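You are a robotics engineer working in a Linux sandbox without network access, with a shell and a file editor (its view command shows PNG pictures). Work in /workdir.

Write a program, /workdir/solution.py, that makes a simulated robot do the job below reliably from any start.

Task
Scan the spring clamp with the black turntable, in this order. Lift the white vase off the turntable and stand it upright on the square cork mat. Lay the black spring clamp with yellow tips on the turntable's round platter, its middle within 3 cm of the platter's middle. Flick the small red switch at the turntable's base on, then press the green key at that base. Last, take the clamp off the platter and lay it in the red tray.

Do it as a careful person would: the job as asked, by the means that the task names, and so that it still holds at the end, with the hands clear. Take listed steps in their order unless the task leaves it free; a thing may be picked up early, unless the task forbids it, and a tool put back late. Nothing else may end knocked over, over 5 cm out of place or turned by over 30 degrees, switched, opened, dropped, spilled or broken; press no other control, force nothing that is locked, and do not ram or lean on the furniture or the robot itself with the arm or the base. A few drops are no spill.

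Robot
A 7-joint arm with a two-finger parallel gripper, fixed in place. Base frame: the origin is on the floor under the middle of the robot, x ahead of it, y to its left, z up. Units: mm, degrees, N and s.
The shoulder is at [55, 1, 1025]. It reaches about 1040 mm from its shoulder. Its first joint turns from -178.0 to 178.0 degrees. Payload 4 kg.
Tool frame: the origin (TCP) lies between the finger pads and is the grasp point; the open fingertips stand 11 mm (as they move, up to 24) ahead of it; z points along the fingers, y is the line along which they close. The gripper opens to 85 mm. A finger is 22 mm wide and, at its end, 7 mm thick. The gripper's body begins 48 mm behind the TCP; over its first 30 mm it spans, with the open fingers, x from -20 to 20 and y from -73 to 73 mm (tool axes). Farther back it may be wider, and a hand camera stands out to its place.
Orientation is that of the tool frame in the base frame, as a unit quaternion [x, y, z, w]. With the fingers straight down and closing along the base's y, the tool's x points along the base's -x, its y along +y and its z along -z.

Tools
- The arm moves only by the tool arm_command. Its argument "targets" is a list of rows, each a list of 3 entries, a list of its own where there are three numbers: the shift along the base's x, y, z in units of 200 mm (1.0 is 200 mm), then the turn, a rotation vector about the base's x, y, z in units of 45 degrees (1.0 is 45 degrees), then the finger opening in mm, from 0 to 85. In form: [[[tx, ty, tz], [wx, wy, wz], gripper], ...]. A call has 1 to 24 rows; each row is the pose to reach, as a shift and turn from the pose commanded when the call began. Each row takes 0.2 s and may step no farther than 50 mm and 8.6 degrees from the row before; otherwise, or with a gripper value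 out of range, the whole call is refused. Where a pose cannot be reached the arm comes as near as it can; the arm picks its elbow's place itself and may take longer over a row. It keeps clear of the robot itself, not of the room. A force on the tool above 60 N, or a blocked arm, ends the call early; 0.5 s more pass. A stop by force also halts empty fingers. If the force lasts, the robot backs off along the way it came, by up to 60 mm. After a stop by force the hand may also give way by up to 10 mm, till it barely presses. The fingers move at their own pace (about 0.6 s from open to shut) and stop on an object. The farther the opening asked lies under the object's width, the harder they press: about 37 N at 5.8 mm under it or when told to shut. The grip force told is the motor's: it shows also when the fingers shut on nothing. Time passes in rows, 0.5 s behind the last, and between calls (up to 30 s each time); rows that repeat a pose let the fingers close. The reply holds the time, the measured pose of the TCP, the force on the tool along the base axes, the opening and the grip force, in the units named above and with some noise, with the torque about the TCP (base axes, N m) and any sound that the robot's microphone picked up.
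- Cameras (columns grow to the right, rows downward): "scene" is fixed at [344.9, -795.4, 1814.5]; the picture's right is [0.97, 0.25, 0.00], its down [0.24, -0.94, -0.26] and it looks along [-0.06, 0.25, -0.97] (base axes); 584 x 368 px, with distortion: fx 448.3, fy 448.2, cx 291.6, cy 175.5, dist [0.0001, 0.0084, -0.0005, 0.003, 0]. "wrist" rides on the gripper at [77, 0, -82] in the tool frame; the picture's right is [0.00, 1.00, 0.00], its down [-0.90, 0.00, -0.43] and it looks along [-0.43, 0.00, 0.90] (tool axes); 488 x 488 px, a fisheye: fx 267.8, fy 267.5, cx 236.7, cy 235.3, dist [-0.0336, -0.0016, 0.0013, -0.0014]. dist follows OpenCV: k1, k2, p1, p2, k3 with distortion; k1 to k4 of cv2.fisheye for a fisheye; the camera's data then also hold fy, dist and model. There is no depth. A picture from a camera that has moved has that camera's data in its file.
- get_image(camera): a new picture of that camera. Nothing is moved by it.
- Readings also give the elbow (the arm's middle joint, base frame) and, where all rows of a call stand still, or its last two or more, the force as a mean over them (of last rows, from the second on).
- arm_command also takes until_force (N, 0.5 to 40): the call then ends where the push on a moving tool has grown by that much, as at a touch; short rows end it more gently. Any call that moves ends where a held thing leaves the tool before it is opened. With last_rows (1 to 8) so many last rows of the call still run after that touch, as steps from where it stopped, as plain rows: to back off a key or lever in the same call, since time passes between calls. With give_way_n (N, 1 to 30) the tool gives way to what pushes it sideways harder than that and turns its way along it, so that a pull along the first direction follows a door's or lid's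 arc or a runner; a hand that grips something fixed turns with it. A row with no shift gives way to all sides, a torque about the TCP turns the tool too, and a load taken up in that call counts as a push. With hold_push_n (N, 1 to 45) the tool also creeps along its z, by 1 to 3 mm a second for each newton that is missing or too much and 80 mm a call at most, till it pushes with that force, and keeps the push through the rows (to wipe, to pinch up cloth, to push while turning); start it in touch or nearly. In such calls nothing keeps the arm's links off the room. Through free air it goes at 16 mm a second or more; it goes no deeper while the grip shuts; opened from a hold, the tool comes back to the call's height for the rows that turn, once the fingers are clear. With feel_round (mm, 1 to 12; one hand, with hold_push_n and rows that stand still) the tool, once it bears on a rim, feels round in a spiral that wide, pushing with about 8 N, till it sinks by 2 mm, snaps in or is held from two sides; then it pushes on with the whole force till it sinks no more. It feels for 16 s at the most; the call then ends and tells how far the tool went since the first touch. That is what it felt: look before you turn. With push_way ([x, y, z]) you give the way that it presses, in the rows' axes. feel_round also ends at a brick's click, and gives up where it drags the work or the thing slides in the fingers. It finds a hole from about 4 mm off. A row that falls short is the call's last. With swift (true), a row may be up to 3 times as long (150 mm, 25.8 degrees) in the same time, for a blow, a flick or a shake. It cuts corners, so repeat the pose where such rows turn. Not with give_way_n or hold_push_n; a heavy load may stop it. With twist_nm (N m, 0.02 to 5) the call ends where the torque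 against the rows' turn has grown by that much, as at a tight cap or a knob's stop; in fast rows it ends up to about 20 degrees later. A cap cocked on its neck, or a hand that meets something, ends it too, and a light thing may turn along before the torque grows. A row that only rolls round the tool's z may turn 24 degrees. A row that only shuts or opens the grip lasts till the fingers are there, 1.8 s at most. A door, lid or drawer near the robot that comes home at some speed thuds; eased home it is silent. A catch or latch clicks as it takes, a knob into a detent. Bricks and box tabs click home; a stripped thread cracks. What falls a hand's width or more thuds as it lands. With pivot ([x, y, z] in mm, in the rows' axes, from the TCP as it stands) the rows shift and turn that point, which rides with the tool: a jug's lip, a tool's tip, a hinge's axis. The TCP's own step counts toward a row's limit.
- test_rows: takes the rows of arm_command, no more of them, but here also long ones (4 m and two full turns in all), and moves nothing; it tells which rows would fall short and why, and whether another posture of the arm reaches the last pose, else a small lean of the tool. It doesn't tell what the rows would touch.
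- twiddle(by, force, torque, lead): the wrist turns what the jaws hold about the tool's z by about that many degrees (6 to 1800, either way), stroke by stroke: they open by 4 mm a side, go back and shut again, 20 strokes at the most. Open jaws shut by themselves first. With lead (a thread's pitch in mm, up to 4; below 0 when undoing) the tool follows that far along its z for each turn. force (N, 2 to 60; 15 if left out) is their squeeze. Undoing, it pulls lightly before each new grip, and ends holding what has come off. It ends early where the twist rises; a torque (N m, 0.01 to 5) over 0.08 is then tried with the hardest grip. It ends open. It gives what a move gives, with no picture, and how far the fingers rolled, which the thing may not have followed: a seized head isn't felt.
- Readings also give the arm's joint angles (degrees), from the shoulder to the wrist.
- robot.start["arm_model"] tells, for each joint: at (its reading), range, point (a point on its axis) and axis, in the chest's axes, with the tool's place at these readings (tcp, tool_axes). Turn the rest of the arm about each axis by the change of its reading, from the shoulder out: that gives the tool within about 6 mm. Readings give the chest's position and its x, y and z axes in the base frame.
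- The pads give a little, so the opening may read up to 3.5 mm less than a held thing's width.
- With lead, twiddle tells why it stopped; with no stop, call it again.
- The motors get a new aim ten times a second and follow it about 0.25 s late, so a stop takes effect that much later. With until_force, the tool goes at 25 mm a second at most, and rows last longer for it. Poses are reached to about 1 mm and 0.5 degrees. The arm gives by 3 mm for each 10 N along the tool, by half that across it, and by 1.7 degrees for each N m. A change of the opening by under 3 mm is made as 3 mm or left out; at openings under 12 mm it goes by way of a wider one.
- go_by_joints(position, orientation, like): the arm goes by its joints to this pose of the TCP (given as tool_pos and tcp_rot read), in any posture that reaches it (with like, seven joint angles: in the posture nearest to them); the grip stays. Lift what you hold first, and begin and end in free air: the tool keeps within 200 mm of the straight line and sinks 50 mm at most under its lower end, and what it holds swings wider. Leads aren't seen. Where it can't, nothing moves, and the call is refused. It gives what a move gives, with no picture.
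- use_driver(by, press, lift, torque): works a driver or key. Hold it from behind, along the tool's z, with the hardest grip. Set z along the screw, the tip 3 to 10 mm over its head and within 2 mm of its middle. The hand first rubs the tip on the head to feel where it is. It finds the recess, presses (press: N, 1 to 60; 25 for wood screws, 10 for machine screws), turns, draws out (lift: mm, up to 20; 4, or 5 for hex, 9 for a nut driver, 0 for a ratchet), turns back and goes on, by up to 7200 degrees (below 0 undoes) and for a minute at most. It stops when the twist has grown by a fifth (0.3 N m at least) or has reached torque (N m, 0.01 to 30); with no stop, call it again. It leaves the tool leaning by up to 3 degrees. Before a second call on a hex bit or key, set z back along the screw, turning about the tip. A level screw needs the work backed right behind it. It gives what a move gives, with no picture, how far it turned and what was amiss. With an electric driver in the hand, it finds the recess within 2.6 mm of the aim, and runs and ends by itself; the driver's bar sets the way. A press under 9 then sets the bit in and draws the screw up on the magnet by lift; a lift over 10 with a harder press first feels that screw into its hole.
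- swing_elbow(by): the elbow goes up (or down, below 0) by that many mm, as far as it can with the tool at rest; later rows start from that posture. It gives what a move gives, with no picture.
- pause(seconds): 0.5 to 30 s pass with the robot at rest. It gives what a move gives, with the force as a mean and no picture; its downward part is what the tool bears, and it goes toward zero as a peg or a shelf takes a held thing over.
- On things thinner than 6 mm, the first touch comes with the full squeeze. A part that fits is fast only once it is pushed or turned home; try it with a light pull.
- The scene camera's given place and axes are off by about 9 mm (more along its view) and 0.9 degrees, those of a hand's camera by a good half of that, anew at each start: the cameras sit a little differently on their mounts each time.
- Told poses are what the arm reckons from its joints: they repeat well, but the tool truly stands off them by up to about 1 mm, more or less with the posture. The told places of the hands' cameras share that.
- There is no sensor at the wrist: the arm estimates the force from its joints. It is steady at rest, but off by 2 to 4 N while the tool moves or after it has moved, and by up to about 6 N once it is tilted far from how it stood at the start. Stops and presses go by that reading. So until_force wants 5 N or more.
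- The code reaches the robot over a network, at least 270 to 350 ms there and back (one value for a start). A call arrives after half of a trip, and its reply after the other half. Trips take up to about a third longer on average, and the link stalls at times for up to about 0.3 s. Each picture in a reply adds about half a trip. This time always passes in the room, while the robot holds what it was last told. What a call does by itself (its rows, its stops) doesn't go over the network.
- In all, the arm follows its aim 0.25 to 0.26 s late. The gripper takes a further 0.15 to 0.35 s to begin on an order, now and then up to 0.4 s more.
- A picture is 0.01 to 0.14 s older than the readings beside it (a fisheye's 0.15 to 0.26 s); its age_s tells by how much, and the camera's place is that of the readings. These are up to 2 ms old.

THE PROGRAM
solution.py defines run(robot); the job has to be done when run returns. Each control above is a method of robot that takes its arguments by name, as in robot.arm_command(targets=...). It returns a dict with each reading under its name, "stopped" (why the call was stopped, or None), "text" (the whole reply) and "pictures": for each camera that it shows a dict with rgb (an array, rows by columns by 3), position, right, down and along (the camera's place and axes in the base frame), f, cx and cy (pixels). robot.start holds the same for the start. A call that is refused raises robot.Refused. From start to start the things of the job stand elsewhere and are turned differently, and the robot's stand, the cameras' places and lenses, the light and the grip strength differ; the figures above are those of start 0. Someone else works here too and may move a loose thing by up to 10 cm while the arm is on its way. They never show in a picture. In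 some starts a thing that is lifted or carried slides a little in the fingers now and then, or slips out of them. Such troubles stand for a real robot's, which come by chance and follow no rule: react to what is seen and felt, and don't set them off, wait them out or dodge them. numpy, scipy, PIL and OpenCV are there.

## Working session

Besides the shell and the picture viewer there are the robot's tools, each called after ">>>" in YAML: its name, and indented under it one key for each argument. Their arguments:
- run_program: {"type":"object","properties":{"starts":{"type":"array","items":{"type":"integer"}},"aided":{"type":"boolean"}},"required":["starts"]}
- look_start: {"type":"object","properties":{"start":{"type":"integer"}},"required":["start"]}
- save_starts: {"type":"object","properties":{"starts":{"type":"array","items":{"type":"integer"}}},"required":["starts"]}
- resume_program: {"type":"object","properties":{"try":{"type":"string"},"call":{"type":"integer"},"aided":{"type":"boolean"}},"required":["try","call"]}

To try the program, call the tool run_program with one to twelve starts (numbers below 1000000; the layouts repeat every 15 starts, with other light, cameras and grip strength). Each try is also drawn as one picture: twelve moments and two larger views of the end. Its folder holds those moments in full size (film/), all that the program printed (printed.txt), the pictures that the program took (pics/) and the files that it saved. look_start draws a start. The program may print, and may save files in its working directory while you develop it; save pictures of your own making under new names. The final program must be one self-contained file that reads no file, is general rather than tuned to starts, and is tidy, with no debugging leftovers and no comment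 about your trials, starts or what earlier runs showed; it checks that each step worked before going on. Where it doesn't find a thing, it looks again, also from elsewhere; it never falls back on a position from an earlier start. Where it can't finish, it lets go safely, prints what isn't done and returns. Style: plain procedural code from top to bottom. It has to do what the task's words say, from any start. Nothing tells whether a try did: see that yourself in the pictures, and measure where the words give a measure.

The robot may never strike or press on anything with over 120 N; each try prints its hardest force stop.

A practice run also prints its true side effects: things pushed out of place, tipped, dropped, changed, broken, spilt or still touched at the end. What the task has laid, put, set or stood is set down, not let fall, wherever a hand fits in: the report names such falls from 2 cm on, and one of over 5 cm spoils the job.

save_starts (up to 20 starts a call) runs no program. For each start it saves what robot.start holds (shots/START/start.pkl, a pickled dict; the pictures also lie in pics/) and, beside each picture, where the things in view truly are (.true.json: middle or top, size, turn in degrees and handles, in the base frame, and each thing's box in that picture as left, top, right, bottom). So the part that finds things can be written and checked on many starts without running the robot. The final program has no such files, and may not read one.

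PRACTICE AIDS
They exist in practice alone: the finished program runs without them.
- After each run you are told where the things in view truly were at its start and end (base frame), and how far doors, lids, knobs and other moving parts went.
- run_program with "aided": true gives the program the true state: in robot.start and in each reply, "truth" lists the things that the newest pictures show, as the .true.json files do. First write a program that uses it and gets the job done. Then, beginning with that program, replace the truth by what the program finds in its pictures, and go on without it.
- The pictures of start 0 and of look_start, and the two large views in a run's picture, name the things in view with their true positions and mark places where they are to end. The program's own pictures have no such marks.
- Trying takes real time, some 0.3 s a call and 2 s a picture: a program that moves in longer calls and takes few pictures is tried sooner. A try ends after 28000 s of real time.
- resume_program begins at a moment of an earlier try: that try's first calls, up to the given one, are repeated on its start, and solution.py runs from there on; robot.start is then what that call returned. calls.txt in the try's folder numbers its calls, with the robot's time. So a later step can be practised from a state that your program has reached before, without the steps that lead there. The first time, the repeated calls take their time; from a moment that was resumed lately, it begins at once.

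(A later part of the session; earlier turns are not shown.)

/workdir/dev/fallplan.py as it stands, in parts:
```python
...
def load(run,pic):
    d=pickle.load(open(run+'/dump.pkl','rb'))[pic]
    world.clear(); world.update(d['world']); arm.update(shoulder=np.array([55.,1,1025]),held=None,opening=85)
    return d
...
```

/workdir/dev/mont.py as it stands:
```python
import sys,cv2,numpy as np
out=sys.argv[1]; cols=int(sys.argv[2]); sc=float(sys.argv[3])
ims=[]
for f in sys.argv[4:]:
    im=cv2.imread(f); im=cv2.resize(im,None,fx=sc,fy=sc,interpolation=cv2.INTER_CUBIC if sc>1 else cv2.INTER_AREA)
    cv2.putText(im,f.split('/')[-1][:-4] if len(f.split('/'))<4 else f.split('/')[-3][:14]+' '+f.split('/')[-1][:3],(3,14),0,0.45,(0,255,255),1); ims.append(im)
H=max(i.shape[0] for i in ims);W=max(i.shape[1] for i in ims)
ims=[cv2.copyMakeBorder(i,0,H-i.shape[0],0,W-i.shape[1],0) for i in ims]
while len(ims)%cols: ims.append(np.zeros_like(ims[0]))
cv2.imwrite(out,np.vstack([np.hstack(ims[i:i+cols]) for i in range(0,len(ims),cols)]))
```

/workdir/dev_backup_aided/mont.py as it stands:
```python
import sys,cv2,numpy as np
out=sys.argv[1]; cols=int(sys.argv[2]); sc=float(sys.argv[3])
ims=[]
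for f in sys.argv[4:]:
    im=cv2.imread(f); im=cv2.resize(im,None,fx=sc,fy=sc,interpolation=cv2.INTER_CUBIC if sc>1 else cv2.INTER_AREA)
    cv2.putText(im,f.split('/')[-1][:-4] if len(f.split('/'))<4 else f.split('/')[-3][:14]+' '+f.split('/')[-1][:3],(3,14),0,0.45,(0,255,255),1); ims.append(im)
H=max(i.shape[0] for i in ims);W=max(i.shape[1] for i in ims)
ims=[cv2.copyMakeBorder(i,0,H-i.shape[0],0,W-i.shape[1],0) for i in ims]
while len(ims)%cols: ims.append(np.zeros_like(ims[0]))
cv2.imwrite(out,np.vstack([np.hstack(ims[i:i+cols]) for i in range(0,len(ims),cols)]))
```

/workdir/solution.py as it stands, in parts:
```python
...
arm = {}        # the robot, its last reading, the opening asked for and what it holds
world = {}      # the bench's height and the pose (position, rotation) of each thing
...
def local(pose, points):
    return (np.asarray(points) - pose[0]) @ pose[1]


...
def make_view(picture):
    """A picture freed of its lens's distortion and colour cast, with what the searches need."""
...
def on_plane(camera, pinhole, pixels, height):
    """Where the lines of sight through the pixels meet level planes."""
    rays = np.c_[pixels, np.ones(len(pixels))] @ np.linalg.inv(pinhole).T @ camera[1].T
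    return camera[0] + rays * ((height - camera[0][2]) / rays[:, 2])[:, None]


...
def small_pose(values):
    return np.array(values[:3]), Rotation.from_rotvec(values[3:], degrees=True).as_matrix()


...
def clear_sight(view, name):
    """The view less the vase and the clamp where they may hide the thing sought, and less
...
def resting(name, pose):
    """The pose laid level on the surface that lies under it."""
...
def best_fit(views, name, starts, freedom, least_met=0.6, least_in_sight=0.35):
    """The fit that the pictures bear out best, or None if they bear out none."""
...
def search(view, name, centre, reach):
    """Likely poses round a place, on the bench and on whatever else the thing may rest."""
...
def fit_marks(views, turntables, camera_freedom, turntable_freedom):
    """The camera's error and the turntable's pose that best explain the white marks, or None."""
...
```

View /tmp/platter.png

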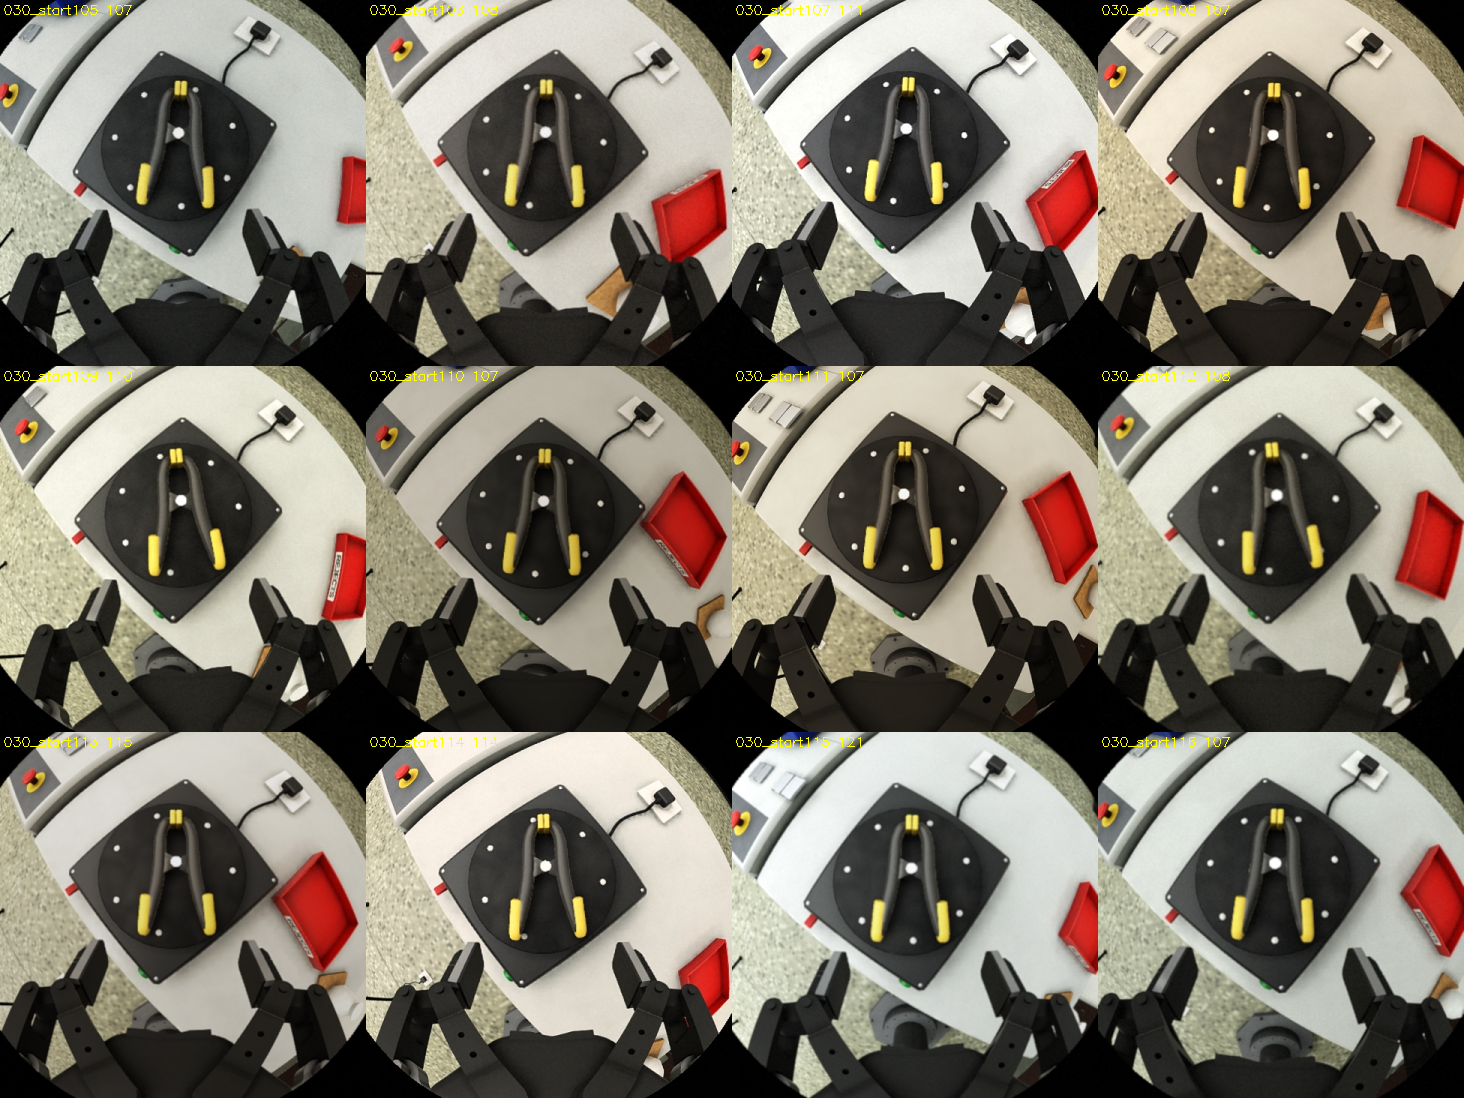

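View /tmp/s115.png

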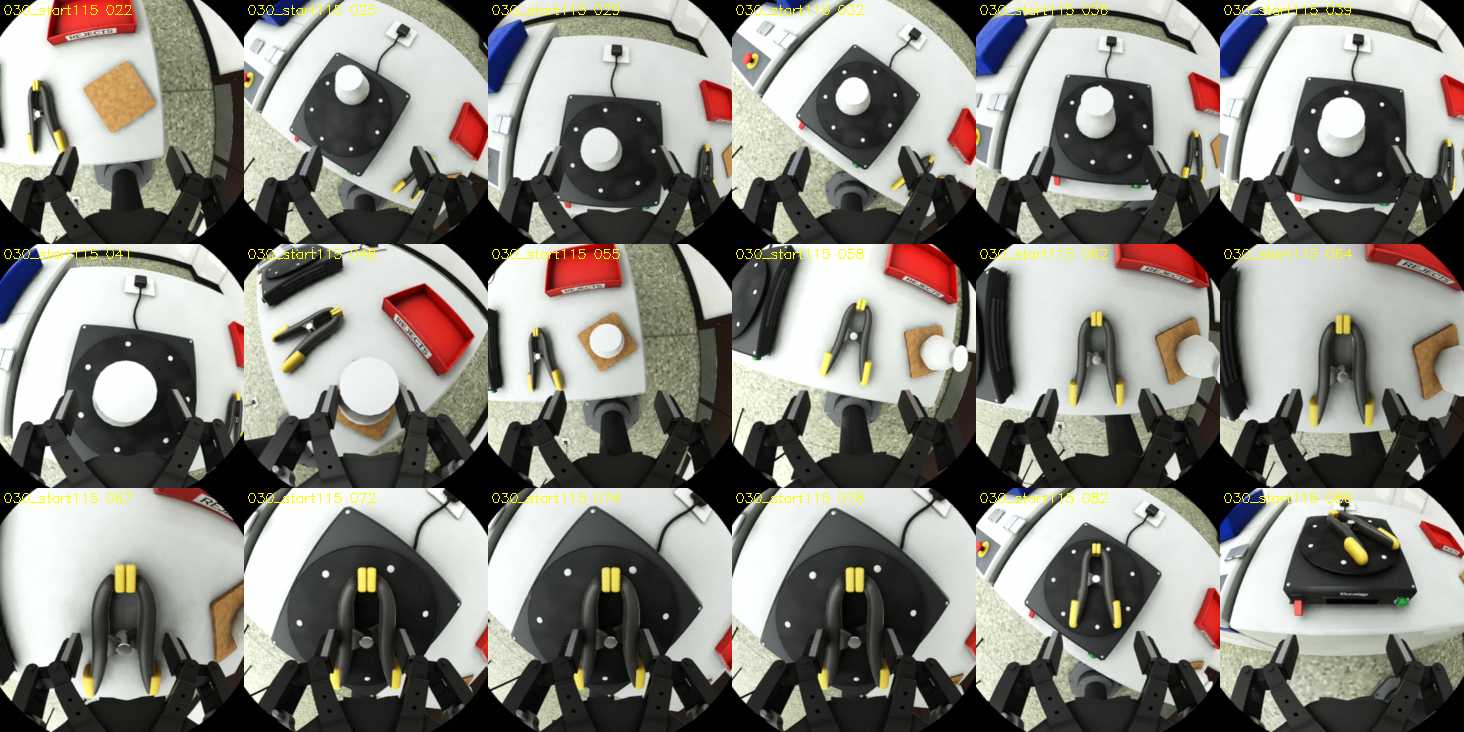

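View /tmp/s113.png

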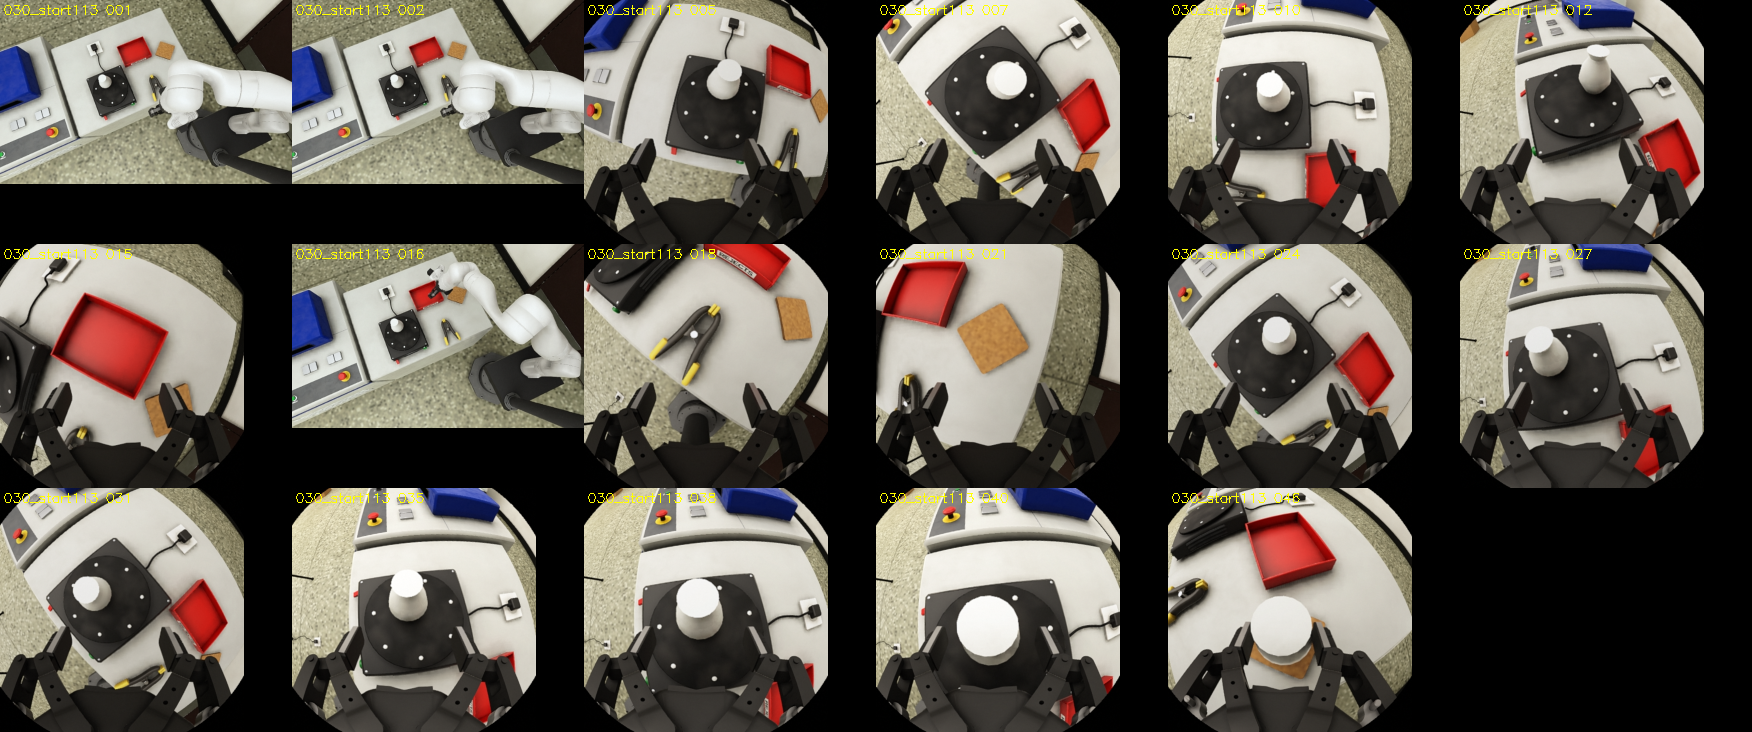

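```bash
cd /workdir && cat > dev/measure.py <<'E'
"""measure.py run_dirs : the clamp's middle from the platter's middle, in the picture after the key press."""
import sys,glob,json,re,cv2,numpy as np,importlib.util
spec=importlib.util.spec_from_file_location('F','/workdir/dev_backup_030/solution.py') if glob.glob('/workdir/dev_backup_030/solution.py') else importlib.util.spec_from_file_location('F','/workdir/solution.py')
S=importlib.util.module_from_spec(spec); spec.loader.exec_module(S)
def view(p):
    c=json.load(open(p[:-4]+'.json')); c['rgb']=cv2.imread(p)[...,::-1].copy(); return S.make_view(c)
def seq(r):
    calls=[l.split() for l in open(r+'/calls.txt')]
    pics=sorted(glob.glob(r+'/pics/*.png'))[2:]
    return calls,dict(zip([int(c[0]) for c in calls if c[3]=='get_image'],pics))
if __name__=='__main__':
  for r in sys.argv[1:]:
    calls,P=seq(r)
    t=''.join('I' if c[3]=='get_image' else '.' for c in calls)
    n=list(re.finditer(r'\.{9,}I',t))[-1].end(); v=view(P[n])
    S.world.clear(); S.world['bench']=720.0; S.arm['camera error']=S.small_pose(np.zeros(6))
    c=S.on_plane(v['pose'],v['pinhole'],[v['pinhole'][:2,2]+[0,-40]],790)[0]
    tt=S.best_fit([v],'turntable',S.search(v,'turntable',c,140),S.ANY_HEIGHT,0.5)
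    S.world['bench']=tt[0][2]; S.world['turntable']=S.resting('turntable',tt)
    f=S.fit_marks([v],[S.world['turntable']],0.001,(5,5,5,0.01,0.01,1))
    if f: S.world['turntable']=f[1]; S.world['bench']=f[1][0][2]
    w=S.clear_sight(v,'clamp'); cl=S.best_fit([w],'clamp',S.search(w,'clamp',S.world['turntable'][0],60),S.LEVEL)
    d=S.local(cl,S.world['turntable'][0])
    print(r.split('/')[-1],'call',n-2,'clamp middle off by %.1f mm'%np.hypot(*d[:2]),np.round(d[:2],1),t)
E
python3 dev/measure.py runs/030_start1*
python3 - <<'E'
import cv2,numpy as np
fs=['067','072','074','076','129','134','136']
ims=[]
for f in fs:
    im=cv2.imread(f'/workdir/runs/030_start115/pics/{f}_wrist.png')
    h=cv2.cvtColor(im,cv2.COLOR_BGR2HSV); m=((h[...,0]>20)&(h[...,0]<35)&(h[...,1]>110)&(h[...,2]>110)).astype(np.uint8)
    m[:100]=0; m[280:]=0; m[:,:180]=0; m[:,310:]=0
    ys,xs=np.nonzero(m); print(f,'jaw tips at px',xs.mean().round(1),ys.mean().round(1),len(xs))
E
python3 dev/mont.py /tmp/s115b.png 4 0.8 $(for f in 067 072 074 076 129 134 136 142; do echo runs/030_start115/pics/${f}_wrist.png; done)
```

```text
030_start105 call 82 clamp middle off by 4.3 mm [-0.8  4.2] II.I.I.I.I.I.I.I.I..I.I.I...I....I.I..I.I.I...I....I..I............I..I............I..I.I.I...I.....I.I.
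030_start106 call 83 clamp middle off by 4.9 mm [-0.4  4.9] II..I.I.I.I.I.I.I.I..I.I.I...I....I.I..I.I.I...I....I..I.............I..I...........I..I.I.I...I....I.I.
030_start107 call 86 clamp middle off by 5.0 mm [1.2 4.8] II.I.I.I.....I.I.I.I.I..I.I.I....I....I.I..I.I.I...I....I..I.............I..I..........I..I.I.I...I....I.I.
030_start108 call 81 clamp middle off by 4.6 mm [0.  4.6] II.I.I.I.I.I.I.I.I..I.I.I...I....I.I..I.I.I...I....I..I.............I..I..........I..I.I.I...I.....I.I.
030_start109 call 84 clamp middle off by 4.1 mm [-0.2  4.1] II..I.I.I.I.I.I.I.I..I.I.I...I....I.I..I.I.I...I....I..I.............I..I............I..I.I.I...I....I.I.
030_start110 call 82 clamp middle off by 4.5 mm [-0.2  4.5] II.I.I.I.I.I.I.I.I..I.I.I....I....I.I..I.I.I...I....I..I............I..I...........I..I.I.I...I.....I.I.
030_start111 call 83 clamp middle off by 3.4 mm [1.1 3.3] II..I.I.I.I.I.I.I.I..I.I.I...I....I.I..I.I.I...I....I..I.............I..I...........I..I.I.I...I....I.I.
030_start112 call 83 clamp middle off by 4.1 mm [-0.2  4.1] II..I.I.I.I.I.I.I.I..I.I.I...I....I.I..I.I.I...I....I..I.............I..I...........I..I.I.I...I....I.I.
030_start113 call 89 clamp middle off by 6.8 mm [1.2 6.7] II.I.I.I.I.II.I.I.I..I..I..I.I.I...I....I.I..I.I.I...I....I..I.............I..I...........I..I.I.I...I....I.I.
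030_start114 call 88 clamp middle off by 4.5 mm [-0.3  4.5] II..I.I.I.I.....I.I.I.I..I.I.I....I.....I.I..I.I.I...I....I..I............I..I...........I..I.I.I...I....I.I.
030_start115 call 95 clamp middle off by 4.5 mm [0.7 4.5] II.I.I.I.I.I.I.I.I.I..I..I..I.I.I....I....I.I..I.I.I...I.I.I....I..I.............I..I...........I..I.I.I...I.I....I.I.
030_start116 call 82 clamp middle off by 3.3 mm [0.1 3.3] II.I.I.I.I.I.I.I.I..I.I.I....I....I.I..I.I.I...I....I..I............I..I...........I..I.I.I...I.....I.I.
067 jaw tips at px 250.1 181.0 2286
072 jaw tips at px 245.2 182.9 1794
074 jaw tips at px 245.0 182.7 1761
076 jaw tips at px 245.0 182.7 1764
129 jaw tips at px 249.3 187.2 2805
134 jaw tips at px 244.0 196.7 2463
136 jaw tips at px 244.0 196.5 2472
```

>>> run_program:
  starts: [117,118,119,120,121,122,123,124,125,126,127,128]
  aided: false

```text
start 117: the program ran to its end; ended at 235 s after 117 calls; force stops 0; side effects: none; picture: runs/031_start117/film.png
truly, at the start (base frame, mm): plaster vase model middle [828.0, 2.0, 837.0], turned -132.0 degrees; cork box liner middle [523.0, -258.0, 725.0], turned -22.0 degrees; spring clamp middle [626.0, -192.0, 732.0], turned -45.0 degrees; scanner platter top [771.0, -35.0, 787.0], turned -135.0 degrees; scanner turntable power switch middle [739.0, 121.0, 742.0], turned to -0.0 degrees (shut 0.0, open 50.0); reject tray middle [743.0, -318.0, 737.0], turned -135.0 degrees
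truly, at the end (base frame, mm): plaster vase model middle [511.0, -265.0, 780.0], turned -113.0 degrees; cork box liner middle [522.0, -258.0, 725.0], turned -23.0 degrees; spring clamp middle [734.0, -304.0, 736.0], turned 40.0 degrees; scanner platter top [771.0, -35.0, 787.0], turned -136.0 degrees; scanner turntable power switch middle [739.0, 121.0, 753.0], turned to 50.0 degrees (shut 0.0, open 50.0); scanner turntable scan key middle [622.0, -6.0, 748.0], slid to -0.0 (shut 0.0, open 4.0); reject tray middle [745.0, -321.0, 737.0], turned -134.0 degrees
truly, parts that move: scanner turntable power switch turns from 0 (shut) to 50 (open) degrees: -0 at the start, -0 to 50 on the way, 50 at the end; scanner turntable platter turns from 0 (shut) to 360 (open) degrees: 0 at the start, -1.1 to 0 on the way, -0.7 at the end; laser welder emergency stop slides from 0 (shut) to 8 (open) mm: 0 at the start, 0 to 0 on the way, 0 at the end; scanner turntable scan key slides from 0 (shut) to 4 (open) mm: -0 at the start, -0 to 4 on the way, -0 at the end
Done: the vase stands on the mat, the clamp was scanned and lies in the tray.

start 118: the program ran to its end; ended at 223 s after 111 calls; force stops 0; side effects: none; picture: runs/031_start118/film.png
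truly, at the start (base frame, mm): plaster vase model middle [549.0, -597.0, 837.0], turned 17.0 degrees; cork box liner middle [94.0, -512.0, 725.0], turned 42.0 degrees; spring clamp middle [310.0, -476.0, 732.0], turned -90.0 degrees; scanner platter top [520.0, -570.0, 787.0], turned 180.0 degrees; scanner turntable power switch middle [608.0, -438.0, 742.0], turned to -0.0 degrees (shut 0.0, open 50.0); scanner turntable scan key middle [435.0, -444.0, 748.0], slid to -0.0 (shut 0.0, open 4.0); reject tray middle [280.0, -740.0, 737.0], turned 119.0 degrees
truly, at the end (base frame, mm): plaster vase model middle [95.0, -514.0, 780.0], turned -72.0 degrees; cork box liner middle [94.0, -512.0, 725.0], turned 42.0 degrees; spring clamp middle [261.0, -752.0, 736.0], turned 119.0 degrees; scanner platter top [520.0, -570.0, 787.0], turned -179.0 degrees; scanner turntable power switch middle [608.0, -438.0, 753.0], turned to 50.0 degrees (shut 0.0, open 50.0); scanner turntable scan key middle [435.0, -444.0, 748.0], slid to -0.0 (shut 0.0, open 4.0); reject tray middle [280.0, -740.0, 737.0], turned 119.0 degrees
truly, parts that move: scanner turntable power switch turns from 0 (shut) to 50 (open) degrees: -0 at the start, -0 to 50 on the way, 50 at the end; scanner turntable scan key slides from 0 (shut) to 4 (open) mm: -0 at the start, -0 to 4 on the way, -0 at the end; scanner turntable platter turns from 0 (shut) to 360 (open) degrees: 0 at the start, 0 to 0.7 on the way, 0.6 at the end; laser welder emergency stop slides from 0 (shut) to 8 (open) mm: 0 at the start, 0 to 0 on the way, 0 at the end
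Done: the vase stands on the mat, the clamp was scanned and lies in the tray.

start 119: the program ran to its end; ended at 240 s after 116 calls; force stops 0; side effects: none; picture: runs/031_start119/film.png
truly, at the start (base frame, mm): plaster vase model middle [559.0, -605.0, 837.0], turned -77.0 degrees; cork box liner middle [102.0, -470.0, 725.0], turned -111.0 degrees; spring clamp middle [220.0, -568.0, 732.0], turned -90.0 degrees; scanner platter top [520.0, -570.0, 787.0], turned 180.0 degrees; scanner turntable power switch middle [608.0, -438.0, 742.0], turned to -0.0 degrees (shut 0.0, open 50.0); scanner turntable scan key middle [435.0, -444.0, 748.0], slid to -0.0 (shut 0.0, open 4.0); reject tray middle [300.0, -750.0, 737.0], turned 180.0 degrees
truly, at the end (base frame, mm): plaster vase model middle [96.0, -471.0, 780.0], turned 165.0 degrees; cork box liner middle [102.0, -470.0, 725.0], turned -111.0 degrees; spring clamp middle [305.0, -741.0, 736.0], turned -11.0 degrees; scanner platter top [520.0, -570.0, 787.0], turned 178.0 degrees; scanner turntable power switch middle [608.0, -438.0, 753.0], turned to 50.0 degrees (shut 0.0, open 50.0); scanner turntable scan key middle [435.0, -444.0, 748.0], slid to -0.0 (shut 0.0, open 4.0); reject tray middle [299.0, -750.0, 737.0], turned 180.0 degrees
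truly, parts that move: scanner turntable power switch turns from 0 (shut) to 50 (open) degrees: -0 at the start, -0 to 50 on the way, 50 at the end; scanner turntable scan key slides from 0 (shut) to 4 (open) mm: -0 at the start, -0 to 4 on the way, -0 at the end; scanner turntable platter turns from 0 (shut) to 360 (open) degrees: 0 at the start, -2.1 to 0 on the way, -2.1 at the end; laser welder emergency stop slides from 0 (shut) to 8 (open) mm: 0 at the start, 0 to 0 on the way, 0 at the end
Done: the vase stands on the mat, the clamp was scanned and lies in the tray.

start 120: the program ran to its end; ended at 214 s after 104 calls; force stops 0; side effects: none; picture: runs/031_start120/film.png
truly, at the start (base frame, mm): plaster vase model middle [526.0, -714.0, 837.0], turned 50.0 degrees; cork box liner middle [196.0, -596.0, 725.0], turned 82.0 degrees; spring clamp middle [325.0, -656.0, 732.0], turned -90.0 degrees; scanner platter top [520.0, -670.0, 787.0], turned 180.0 degrees; scanner turntable power switch middle [608.0, -538.0, 742.0], turned to -0.0 degrees (shut 0.0, open 50.0); scanner turntable scan key middle [435.0, -544.0, 748.0], slid to -0.0 (shut 0.0, open 4.0); reject tray middle [109.0, -852.0, 737.0], turned 28.0 degrees
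truly, at the end (base frame, mm): plaster vase model middle [183.0, -589.0, 780.0], turned 78.0 degrees; cork box liner middle [196.0, -596.0, 725.0], turned 82.0 degrees; spring clamp middle [128.0, -882.0, 736.0], turned -130.0 degrees; scanner platter top [520.0, -671.0, 787.0], turned -177.0 degrees; scanner turntable power switch middle [609.0, -538.0, 753.0], turned to 50.0 degrees (shut 0.0, open 50.0); scanner turntable scan key middle [436.0, -544.0, 748.0], slid to -0.0 (shut 0.0, open 4.0); reject tray middle [109.0, -851.0, 737.0], turned 28.0 degrees
truly, parts that move: scanner turntable power switch turns from 0 (shut) to 50 (open) degrees: -0 at the start, -0 to 50 on the way, 50 at the end; scanner turntable scan key slides from 0 (shut) to 4 (open) mm: -0 at the start, -0 to 4 on the way, -0 at the end; scanner turntable platter turns from 0 (shut) to 360 (open) degrees: 0 at the start, 0 to 3.1 on the way, 3.1 at the end; laser welder emergency stop slides from 0 (shut) to 8 (open) mm: 0 at the start, 0 to 0 on the way, 0 at the end
Done: the vase stands on the mat, the clamp was scanned and lies in the tray.

start 121: the program ran to its end; ended at 231 s after 113 calls; force stops 0; side effects: none; picture: runs/031_start121/film.png
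truly, at the start (base frame, mm): plaster vase model middle [499.0, 545.0, 837.0], turned 35.0 degrees; cork box liner middle [467.0, 270.0, 725.0], turned 9.0 degrees; spring clamp middle [407.0, 400.0, 732.0], turned 0.0 degrees; scanner turntable power switch middle [387.0, 658.0, 742.0], turned to -0.0 degrees (shut 0.0, open 50.0); scanner turntable scan key middle [394.0, 485.0, 748.0], slid to -0.0 (shut 0.0, open 4.0); reject tray middle [674.0, 285.0, 737.0], turned 160.0 degrees
truly, at the end (base frame, mm): plaster vase model middle [477.0, 255.0, 780.0], turned -81.0 degrees; cork box liner middle [467.0, 270.0, 725.0], turned 9.0 degrees; spring clamp middle [682.0, 305.0, 736.0], turned -19.0 degrees; scanner platter top [521.0, 570.0, 787.0], turned -91.0 degrees; scanner turntable power switch middle [388.0, 659.0, 753.0], turned to 50.0 degrees (shut 0.0, open 50.0); scanner turntable scan key middle [394.0, 486.0, 748.0], slid to -0.0 (shut 0.0, open 4.0); reject tray middle [674.0, 285.0, 737.0], turned 160.0 degrees; scanner turntable platter middle [521.0, 570.0, 782.0], turned to -0.3 degrees (shut 0.0, open 360.0)
truly, parts that move: scanner turntable power switch turns from 0 (shut) to 50 (open) degrees: -0 at the start, -0 to 50 on the way, 50 at the end; scanner turntable scan key slides from 0 (shut) to 4 (open) mm: -0 at the start, -0 to 4 on the way, -0 at the end; scanner turntable platter turns from 0 (shut) to 360 (open) degrees: 0 at the start, -0.3 to 0.6 on the way, -0.3 at the end; laser welder emergency stop slides from 0 (shut) to 8 (open) mm: 0 at the start, 0 to 0 on the way, 0 at the end
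Done: the vase stands on the mat, the clamp was scanned and lies in the tray.

start 122: the program ran to its end; ended at 223 s after 109 calls; force stops 0; side effects: none; picture: runs/031_start122/film.png
truly, at the start (base frame, mm): plaster vase model middle [815.0, 44.0, 837.0], turned -82.0 degrees; cork box liner middle [448.0, -206.0, 725.0], turned -70.0 degrees; spring clamp middle [647.0, -92.0, 732.0], turned -45.0 degrees; scanner platter top [771.0, 35.0, 787.0], turned -135.0 degrees; scanner turntable power switch middle [739.0, 191.0, 742.0], turned to -0.0 degrees (shut 0.0, open 50.0); scanner turntable scan key middle [622.0, 64.0, 748.0], slid to -0.0 (shut 0.0, open 4.0); reject tray middle [684.0, -299.0, 737.0], turned 125.0 degrees; scanner turntable platter middle [771.0, 35.0, 782.0], turned to 0.0 degrees (shut 0.0, open 360.0)
truly, at the end (base frame, mm): plaster vase model middle [449.0, -210.0, 780.0], turned 157.0 degrees; cork box liner middle [448.0, -206.0, 725.0], turned -70.0 degrees; spring clamp middle [700.0, -288.0, 736.0], turned -54.0 degrees; scanner platter top [771.0, 35.0, 787.0], turned -134.0 degrees; scanner turntable power switch middle [739.0, 191.0, 753.0], turned to 50.0 degrees (shut 0.0, open 50.0); scanner turntable scan key middle [622.0, 64.0, 748.0], slid to -0.0 (shut 0.0, open 4.0); reject tray middle [684.0, -299.0, 737.0], turned 126.0 degrees
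truly, parts that move: scanner turntable power switch turns from 0 (shut) to 50 (open) degrees: -0 at the start, -0 to 50 on the way, 50 at the end; scanner turntable scan key slides from 0 (shut) to 4 (open) mm: -0 at the start, -0 to 4 on the way, -0 at the end; scanner turntable platter turns from 0 (shut) to 360 (open) degrees: 0 at the start, 0 to 1.2 on the way, 1.2 at the end; laser welder emergency stop slides from 0 (shut) to 8 (open) mm: 0 at the start, 0 to 0 on the way, 0 at the end
Done: the vase stands on the mat, the clamp was scanned and lies in the tray.

start 123: the program ran to its end; ended at 252 s after 125 calls; force stops 0; side effects: none; picture: runs/031_start123/film.png
truly, at the start (base frame, mm): plaster vase model middle [611.0, -593.0, 837.0], turned -157.0 degrees; cork box liner middle [193.0, -538.0, 725.0], turned -57.0 degrees; spring clamp middle [374.0, -582.0, 732.0], turned -90.0 degrees; scanner platter top [620.0, -620.0, 787.0], turned 180.0 degrees; scanner turntable power switch middle [708.0, -488.0, 742.0], turned to -0.0 degrees (shut 0.0, open 50.0); scanner turntable scan key middle [535.0, -494.0, 748.0], slid to -0.0 (shut 0.0, open 4.0); reject tray middle [327.0, -800.0, 737.0], turned 21.0 degrees
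truly, at the end (base frame, mm): plaster vase model middle [192.0, -539.0, 780.0], turned -114.0 degrees; cork box liner middle [193.0, -538.0, 725.0], turned -57.0 degrees; spring clamp middle [345.0, -836.0, 736.0], turned -138.0 degrees; scanner platter top [618.0, -619.0, 787.0], turned -179.0 degrees; scanner turntable power switch middle [703.0, -484.0, 753.0], turned to 50.0 degrees (shut 0.0, open 50.0); scanner turntable scan key middle [530.0, -494.0, 748.0], slid to -0.0 (shut 0.0, open 4.0); reject tray middle [327.0, -794.0, 737.0], turned 22.0 degrees
truly, parts that move: scanner turntable power switch turns from 0 (shut) to 50 (open) degrees: -0 at the start, -0 to 50 on the way, 50 at the end; scanner turntable scan key slides from 0 (shut) to 4 (open) mm: -0 at the start, -0 to 4 on the way, -0 at the end; scanner turntable platter turns from 0 (shut) to 360 (open) degrees: 0 at the start, -0.1 to 0.3 on the way, 0.2 at the end; laser welder emergency stop slides from 0 (shut) to 8 (open) mm: 0 at the start, 0 to 0 on the way, 0 at the end
Done: the vase stands on the mat, the clamp was scanned and lies in the tray.

start 124: the program ran to its end; ended at 214 s after 104 calls; force stops 0; side effects: none; picture: runs/031_start124/film.png
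truly, at the start (base frame, mm): plaster vase model middle [599.0, 504.0, 837.0], turned 22.0 degrees; cork box liner middle [505.0, 165.0, 725.0], turned -144.0 degrees; spring clamp middle [588.0, 343.0, 732.0], turned 0.0 degrees; scanner platter top [570.0, 520.0, 787.0], turned -90.0 degrees; scanner turntable power switch middle [437.0, 608.0, 742.0], turned to -0.0 degrees (shut 0.0, open 50.0); scanner turntable scan key middle [444.0, 435.0, 748.0], slid to -0.0 (shut 0.0, open 4.0); reject tray middle [758.0, 160.0, 737.0], turned -145.0 degrees
truly, at the end (base frame, mm): plaster vase model middle [508.0, 163.0, 780.0], turned -87.0 degrees; cork box liner middle [505.0, 165.0, 725.0], turned -144.0 degrees; spring clamp middle [744.0, 176.0, 736.0], turned 36.0 degrees; scanner platter top [570.0, 520.0, 787.0], turned -90.0 degrees; scanner turntable power switch middle [438.0, 609.0, 753.0], turned to 50.0 degrees (shut 0.0, open 50.0); scanner turntable scan key middle [444.0, 436.0, 748.0], slid to -0.0 (shut 0.0, open 4.0); reject tray middle [758.0, 160.0, 737.0], turned -145.0 degrees
truly, parts that move: scanner turntable power switch turns from 0 (shut) to 50 (open) degrees: -0 at the start, -0 to 50 on the way, 50 at the end; scanner turntable scan key slides from 0 (shut) to 4 (open) mm: -0 at the start, -0 to 4 on the way, -0 at the end; scanner turntable platter turns from 0 (shut) to 360 (open) degrees: 0 at the start, -0.2 to 0.1 on the way, -0.2 at the end; laser welder emergency stop slides from 0 (shut) to 8 (open) mm: 0 at the start, 0 to 0 on the way, 0 at the end
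Done: the vase stands on the mat, the clamp was scanned and lies in the tray.

start 125: the program ran to its end; ended at 215 s after 106 calls; force stops 0; side effects: none; picture: runs/031_start125/film.png
truly, at the start (base frame, mm): plaster vase model middle [630.0, 597.0, 837.0], turned 176.0 degrees; cork box liner middle [777.0, 129.0, 725.0], turned -36.0 degrees; spring clamp middle [688.0, 352.0, 732.0], turned 0.0 degrees; scanner platter top [670.0, 570.0, 787.0], turned -90.0 degrees; scanner turntable power switch middle [537.0, 658.0, 742.0], turned to -0.0 degrees (shut 0.0, open 50.0); scanner turntable scan key middle [544.0, 485.0, 748.0], slid to -0.0 (shut 0.0, open 4.0); reject tray middle [850.0, 350.0, 737.0], turned -90.0 degrees
truly, at the end (base frame, mm): plaster vase model middle [779.0, 129.0, 780.0], turned 169.0 degrees; cork box liner middle [777.0, 129.0, 725.0], turned -36.0 degrees; spring clamp middle [844.0, 362.0, 736.0], turned 70.0 degrees; scanner platter top [670.0, 570.0, 787.0], turned -88.0 degrees; scanner turntable power switch middle [537.0, 658.0, 753.0], turned to 50.0 degrees (shut 0.0, open 50.0); scanner turntable scan key middle [544.0, 485.0, 748.0], slid to -0.0 (shut 0.0, open 4.0); reject tray middle [849.0, 349.0, 737.0], turned -90.0 degrees
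truly, parts that move: scanner turntable power switch turns from 0 (shut) to 50 (open) degrees: -0 at the start, -0 to 50 on the way, 50 at the end; scanner turntable scan key slides from 0 (shut) to 4 (open) mm: -0 at the start, -0 to 4 on the way, -0 at the end; scanner turntable platter turns from 0 (shut) to 360 (open) degrees: 0 at the start, 0 to 1.7 on the way, 1.7 at the end; laser welder emergency stop slides from 0 (shut) to 8 (open) mm: 0 at the start, 0 to 0 on the way, 0 at the end
Done: the vase stands on the mat, the clamp was scanned and lies in the tray.

start 126: the program ran to its end; ended at 246 s after 120 calls; force stops 0; side effects: none; picture: runs/031_start126/film.png
truly, at the start (base frame, mm): plaster vase model middle [805.0, -141.0, 837.0], turned 150.0 degrees; cork box liner middle [533.0, -516.0, 725.0], turned 39.0 degrees; spring clamp middle [595.0, -179.0, 732.0], turned -45.0 degrees; scanner platter top [771.0, -106.0, 787.0], turned -135.0 degrees; scanner turntable power switch middle [739.0, 50.0, 742.0], turned to -0.0 degrees (shut 0.0, open 50.0); scanner turntable scan key middle [622.0, -77.0, 748.0], slid to -0.0 (shut 0.0, open 4.0); reject tray middle [705.0, -416.0, 737.0], turned 21.0 degrees; scanner turntable platter middle [771.0, -106.0, 782.0], turned to 0.0 degrees (shut 0.0, open 360.0)
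truly, at the end (base frame, mm): plaster vase model middle [533.0, -518.0, 780.0], turned 90.0 degrees; cork box liner middle [533.0, -516.0, 725.0], turned 39.0 degrees; spring clamp middle [704.0, -403.0, 736.0], turned 16.0 degrees; scanner platter top [772.0, -106.0, 787.0], turned -136.0 degrees; scanner turntable power switch middle [741.0, 50.0, 753.0], turned to 50.0 degrees (shut 0.0, open 50.0); reject tray middle [705.0, -416.0, 737.0], turned 21.0 degrees
truly, parts that move: scanner turntable power switch turns from 0 (shut) to 50 (open) degrees: -0 at the start, -0 to 50 on the way, 50 at the end; scanner turntable scan key slides from 0 (shut) to 4 (open) mm: -0 at the start, -0 to 4 on the way, -0 at the end; scanner turntable platter turns from 0 (shut) to 360 (open) degrees: 0 at the start, -1 to 0 on the way, -0.9 at the end; laser welder emergency stop slides from 0 (shut) to 8 (open) mm: 0 at the start, 0 to 0 on the way, 0 at the end
Done: the vase stands on the mat, the clamp was scanned and lies in the tray.

start 127: the program ran to its end; ended at 214 s after 104 calls; force stops 0; side effects: none; picture: runs/031_start127/film.png
truly, at the start (base frame, mm): plaster vase model middle [574.0, 476.0, 837.0], turned -128.0 degrees; cork box liner middle [445.0, 84.0, 725.0], turned 110.0 degrees; spring clamp middle [463.0, 220.0, 732.0], turned 0.0 degrees; scanner platter top [520.0, 470.0, 787.0], turned -90.0 degrees; scanner turntable power switch middle [387.0, 558.0, 742.0], turned to -0.0 degrees (shut 0.0, open 50.0); scanner turntable scan key middle [394.0, 385.0, 748.0], slid to -0.0 (shut 0.0, open 4.0); reject tray middle [706.0, 210.0, 737.0], turned 24.0 degrees; scanner turntable platter middle [520.0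, 470.0, 782.0], turned to 0.0 degrees (shut 0.0, open 360.0); scanner turntable middle [520.0, 470.0, 747.0], turned -90.0 degrees
truly, at the end (base frame, mm): plaster vase model middle [444.0, 70.0, 780.0], turned 169.0 degrees; cork box liner middle [445.0, 84.0, 725.0], turned 110.0 degrees; spring clamp middle [697.0, 230.0, 736.0], turned 24.0 degrees; scanner platter top [520.0, 470.0, 787.0], turned -90.0 degrees; scanner turntable power switch middle [388.0, 559.0, 753.0], turned to 50.0 degrees (shut 0.0, open 50.0); scanner turntable scan key middle [394.0, 386.0, 748.0], slid to -0.0 (shut 0.0, open 4.0); reject tray middle [706.0, 210.0, 737.0], turned 24.0 degrees
truly, parts that move: scanner turntable power switch turns from 0 (shut) to 50 (open) degrees: -0 at the start, -0 to 50 on the way, 50 at the end; scanner turntable scan key slides from 0 (shut) to 4 (open) mm: -0 at the start, -0 to 4 on the way, -0 at the end; scanner turntable platter turns from 0 (shut) to 360 (open) degrees: 0 at the start, 0 to 0.4 on the way, 0.4 at the end; laser welder emergency stop slides from 0 (shut) to 8 (open) mm: 0 at the start, 0 to 0 on the way, 0 at the end
Done: the vase stands on the mat, the clamp was scanned and lies in the tray.

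start 128: the program ran to its end; ended at 226 s after 106 calls; force stops 0; side effects: none; picture: runs/031_start128/film.png
truly, at the start (base frame, mm): plaster vase model middle [558.0, 577.0, 837.0], turned -32.0 degrees; cork box liner middle [634.0, 165.0, 725.0], turned 46.0 degrees; spring clamp middle [439.0, 339.0, 732.0], turned 0.0 degrees; scanner platter top [520.0, 570.0, 787.0], turned -90.0 degrees; scanner turntable power switch middle [387.0, 658.0, 742.0], turned to -0.0 degrees (shut 0.0, open 50.0); scanner turntable scan key middle [394.0, 485.0, 748.0], slid to -0.0 (shut 0.0, open 4.0); reject tray middle [700.0, 350.0, 737.0], turned -90.0 degrees; scanner turntable platter middle [520.0, 570.0, 782.0], turned to 0.0 degrees (shut 0.0, open 360.0); scanner turntable middle [520.0, 570.0, 747.0], turned -90.0 degrees
truly, at the end (base frame, mm): plaster vase model middle [634.0, 164.0, 780.0], turned -91.0 degrees; cork box liner middle [634.0, 165.0, 725.0], turned 46.0 degrees; spring clamp middle [677.0, 350.0, 736.0], turned 90.0 degrees; scanner platter top [521.0, 571.0, 787.0], turned -89.0 degrees; scanner turntable power switch middle [389.0, 660.0, 753.0], turned to 50.0 degrees (shut 0.0, open 50.0); reject tray middle [700.0, 350.0, 737.0], turned -90.0 degrees
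truly, parts that move: scanner turntable power switch turns from 0 (shut) to 50 (open) degrees: -0 at the start, -0 to 50 on the way, 50 at the end; scanner turntable scan key slides from 0 (shut) to 4 (open) mm: -0 at the start, -0 to 4 on the way, -0 at the end; scanner turntable platter turns from 0 (shut) to 360 (open) degrees: 0 at the start, 0 to 1.2 on the way, 1.2 at the end; laser welder emergency stop slides from 0 (shut) to 8 (open) mm: 0 at the start, 0 to 0 on the way, 0 at the end
Done: the vase stands on the mat, the clamp was scanned and lies in the tray.
```

```bash
cd /workdir && md5sum solution.py runs/031_start117/solution.py && python3 dev/measure.py runs/031_start1* && python3 - <<'E'
import glob,cv2,numpy as np
ims=[]
for r in sorted(glob.glob('/workdir/runs/03[01]_start1*')):
    f=sorted(glob.glob(r+'/pics/*wrist.png'))
    a=cv2.resize(cv2.imread(f[-2]),(260,260),interpolation=cv2.INTER_AREA); b=cv2.resize(cv2.imread(f[-1]),(260,260),interpolation=cv2.INTER_AREA)
    im=np.hstack([a,b]); cv2.putText(im,r[-3:],(3,16),0,0.6,(0,255,255),2); ims.append(im)
cv2.imwrite('/tmp/ends030.png',np.vstack([np.hstack(ims[i:i+3]) for i in range(0,12,3)]))
cv2.imwrite('/tmp/ends031.png',np.vstack([np.hstack(ims[i:i+3]) for i in range(12,24,3)]))
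E
```

```text
21df3bb5858d47446a4adb1d25db7f64  solution.py
21df3bb5858d47446a4adb1d25db7f64  runs/031_start117/solution.py
031_start117 call 96 clamp middle off by 3.5 mm [-0.8  3.4] II.I.I.I.I.I.I.I.I..I.I.I...I....I.I..I.I.I.......I..I.I.I...I....I..I............I..I...........I..I.I.I...I....I.I.
031_start118 call 90 clamp middle off by 2.9 mm [1.1 2.7] II.I.I.I.I.I.I.I.I..I.I.I....I....I.I..I.I..I..I.I.I...I....I..I............I..I...........I..I.I.I...I....I.I.
031_start119 call 95 clamp middle off by 7.6 mm [5.4 5.3] II.....I.I.I.I.I.I.II.II.II.I.I..I.I.I....I....I.I..I.I.I...I....I..I............I..I...........I..I.I.I...I....I.I.
031_start120 call 82 clamp middle off by 4.3 mm [0.6 4.2] II.I.I.I.I.I.I.I.I..I.I.I...I....I.I..I.I.I...I....I..I.............I..I...........I..I.I.I...I.....I.I.
031_start121 call 92 clamp middle off by 4.4 mm [0.1 4.4] II..I.I.I.I.....I.I.I.I..I..I..I.I.I...I....I.I..I.I.I...I....I..I............I..I...........I..I.I.I...I....I.I.
031_start122 call 86 clamp middle off by 5.1 mm [1.2 5. ] II..I.I.I.I.I.I.I.I..I.I.I....I.......I.I..I.I.I...I....I..I.............I..I..........I..I.I.I...I.I....I.I.
031_start123 call 101 clamp middle off by 4.1 mm [-0.3  4.1] II.I.I.I.I.I.I.I.I..I.I.I...I....I.I..I.I.I...I....I..I..................I..............I..I..........I..I.I.I...I.I.....I.I.
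031_start124 call 83 clamp middle off by 5.1 mm [-0.8  5. ] II..I.I.I.I.I.I.I.I..I.I.I...I....I.I..I.I.I...I....I..I............I..I............I..I.I.I...I....I.I.
031_start125 call 84 clamp middle off by 5.1 mm [-0.7  5.1] II.I.I.I.I.I.I.I.I..I.I.I....I....I.I..I.I.I...I....I..I.............I..I............I..I.I.I...I.....I.I.
031_start126 call 97 clamp middle off by 4.7 mm [-0.4  4.6] II.....I.....I.I.I.I.I.I.I..I.I.I...I....I.I..I.I..I..I.I.I...I....I..I............I..I...........I..I.I.I...I.....I.I.
031_start127 call 83 clamp middle off by 3.9 mm [-1.3  3.7] II..I.I.I.I.I.I.I.I..I.I.I...I....I.I..I.I.I...I....I..I.............I..I...........I..I.I.I...I....I.I.
031_start128 call 85 clamp middle off by 3.5 mm [0.1 3.5] II.I.I.I.I.....I.I.I.I..I.I.I...I....I.I..I.I.I...I....I..I............I..I...........I..I.I.I...I....I.I.
```

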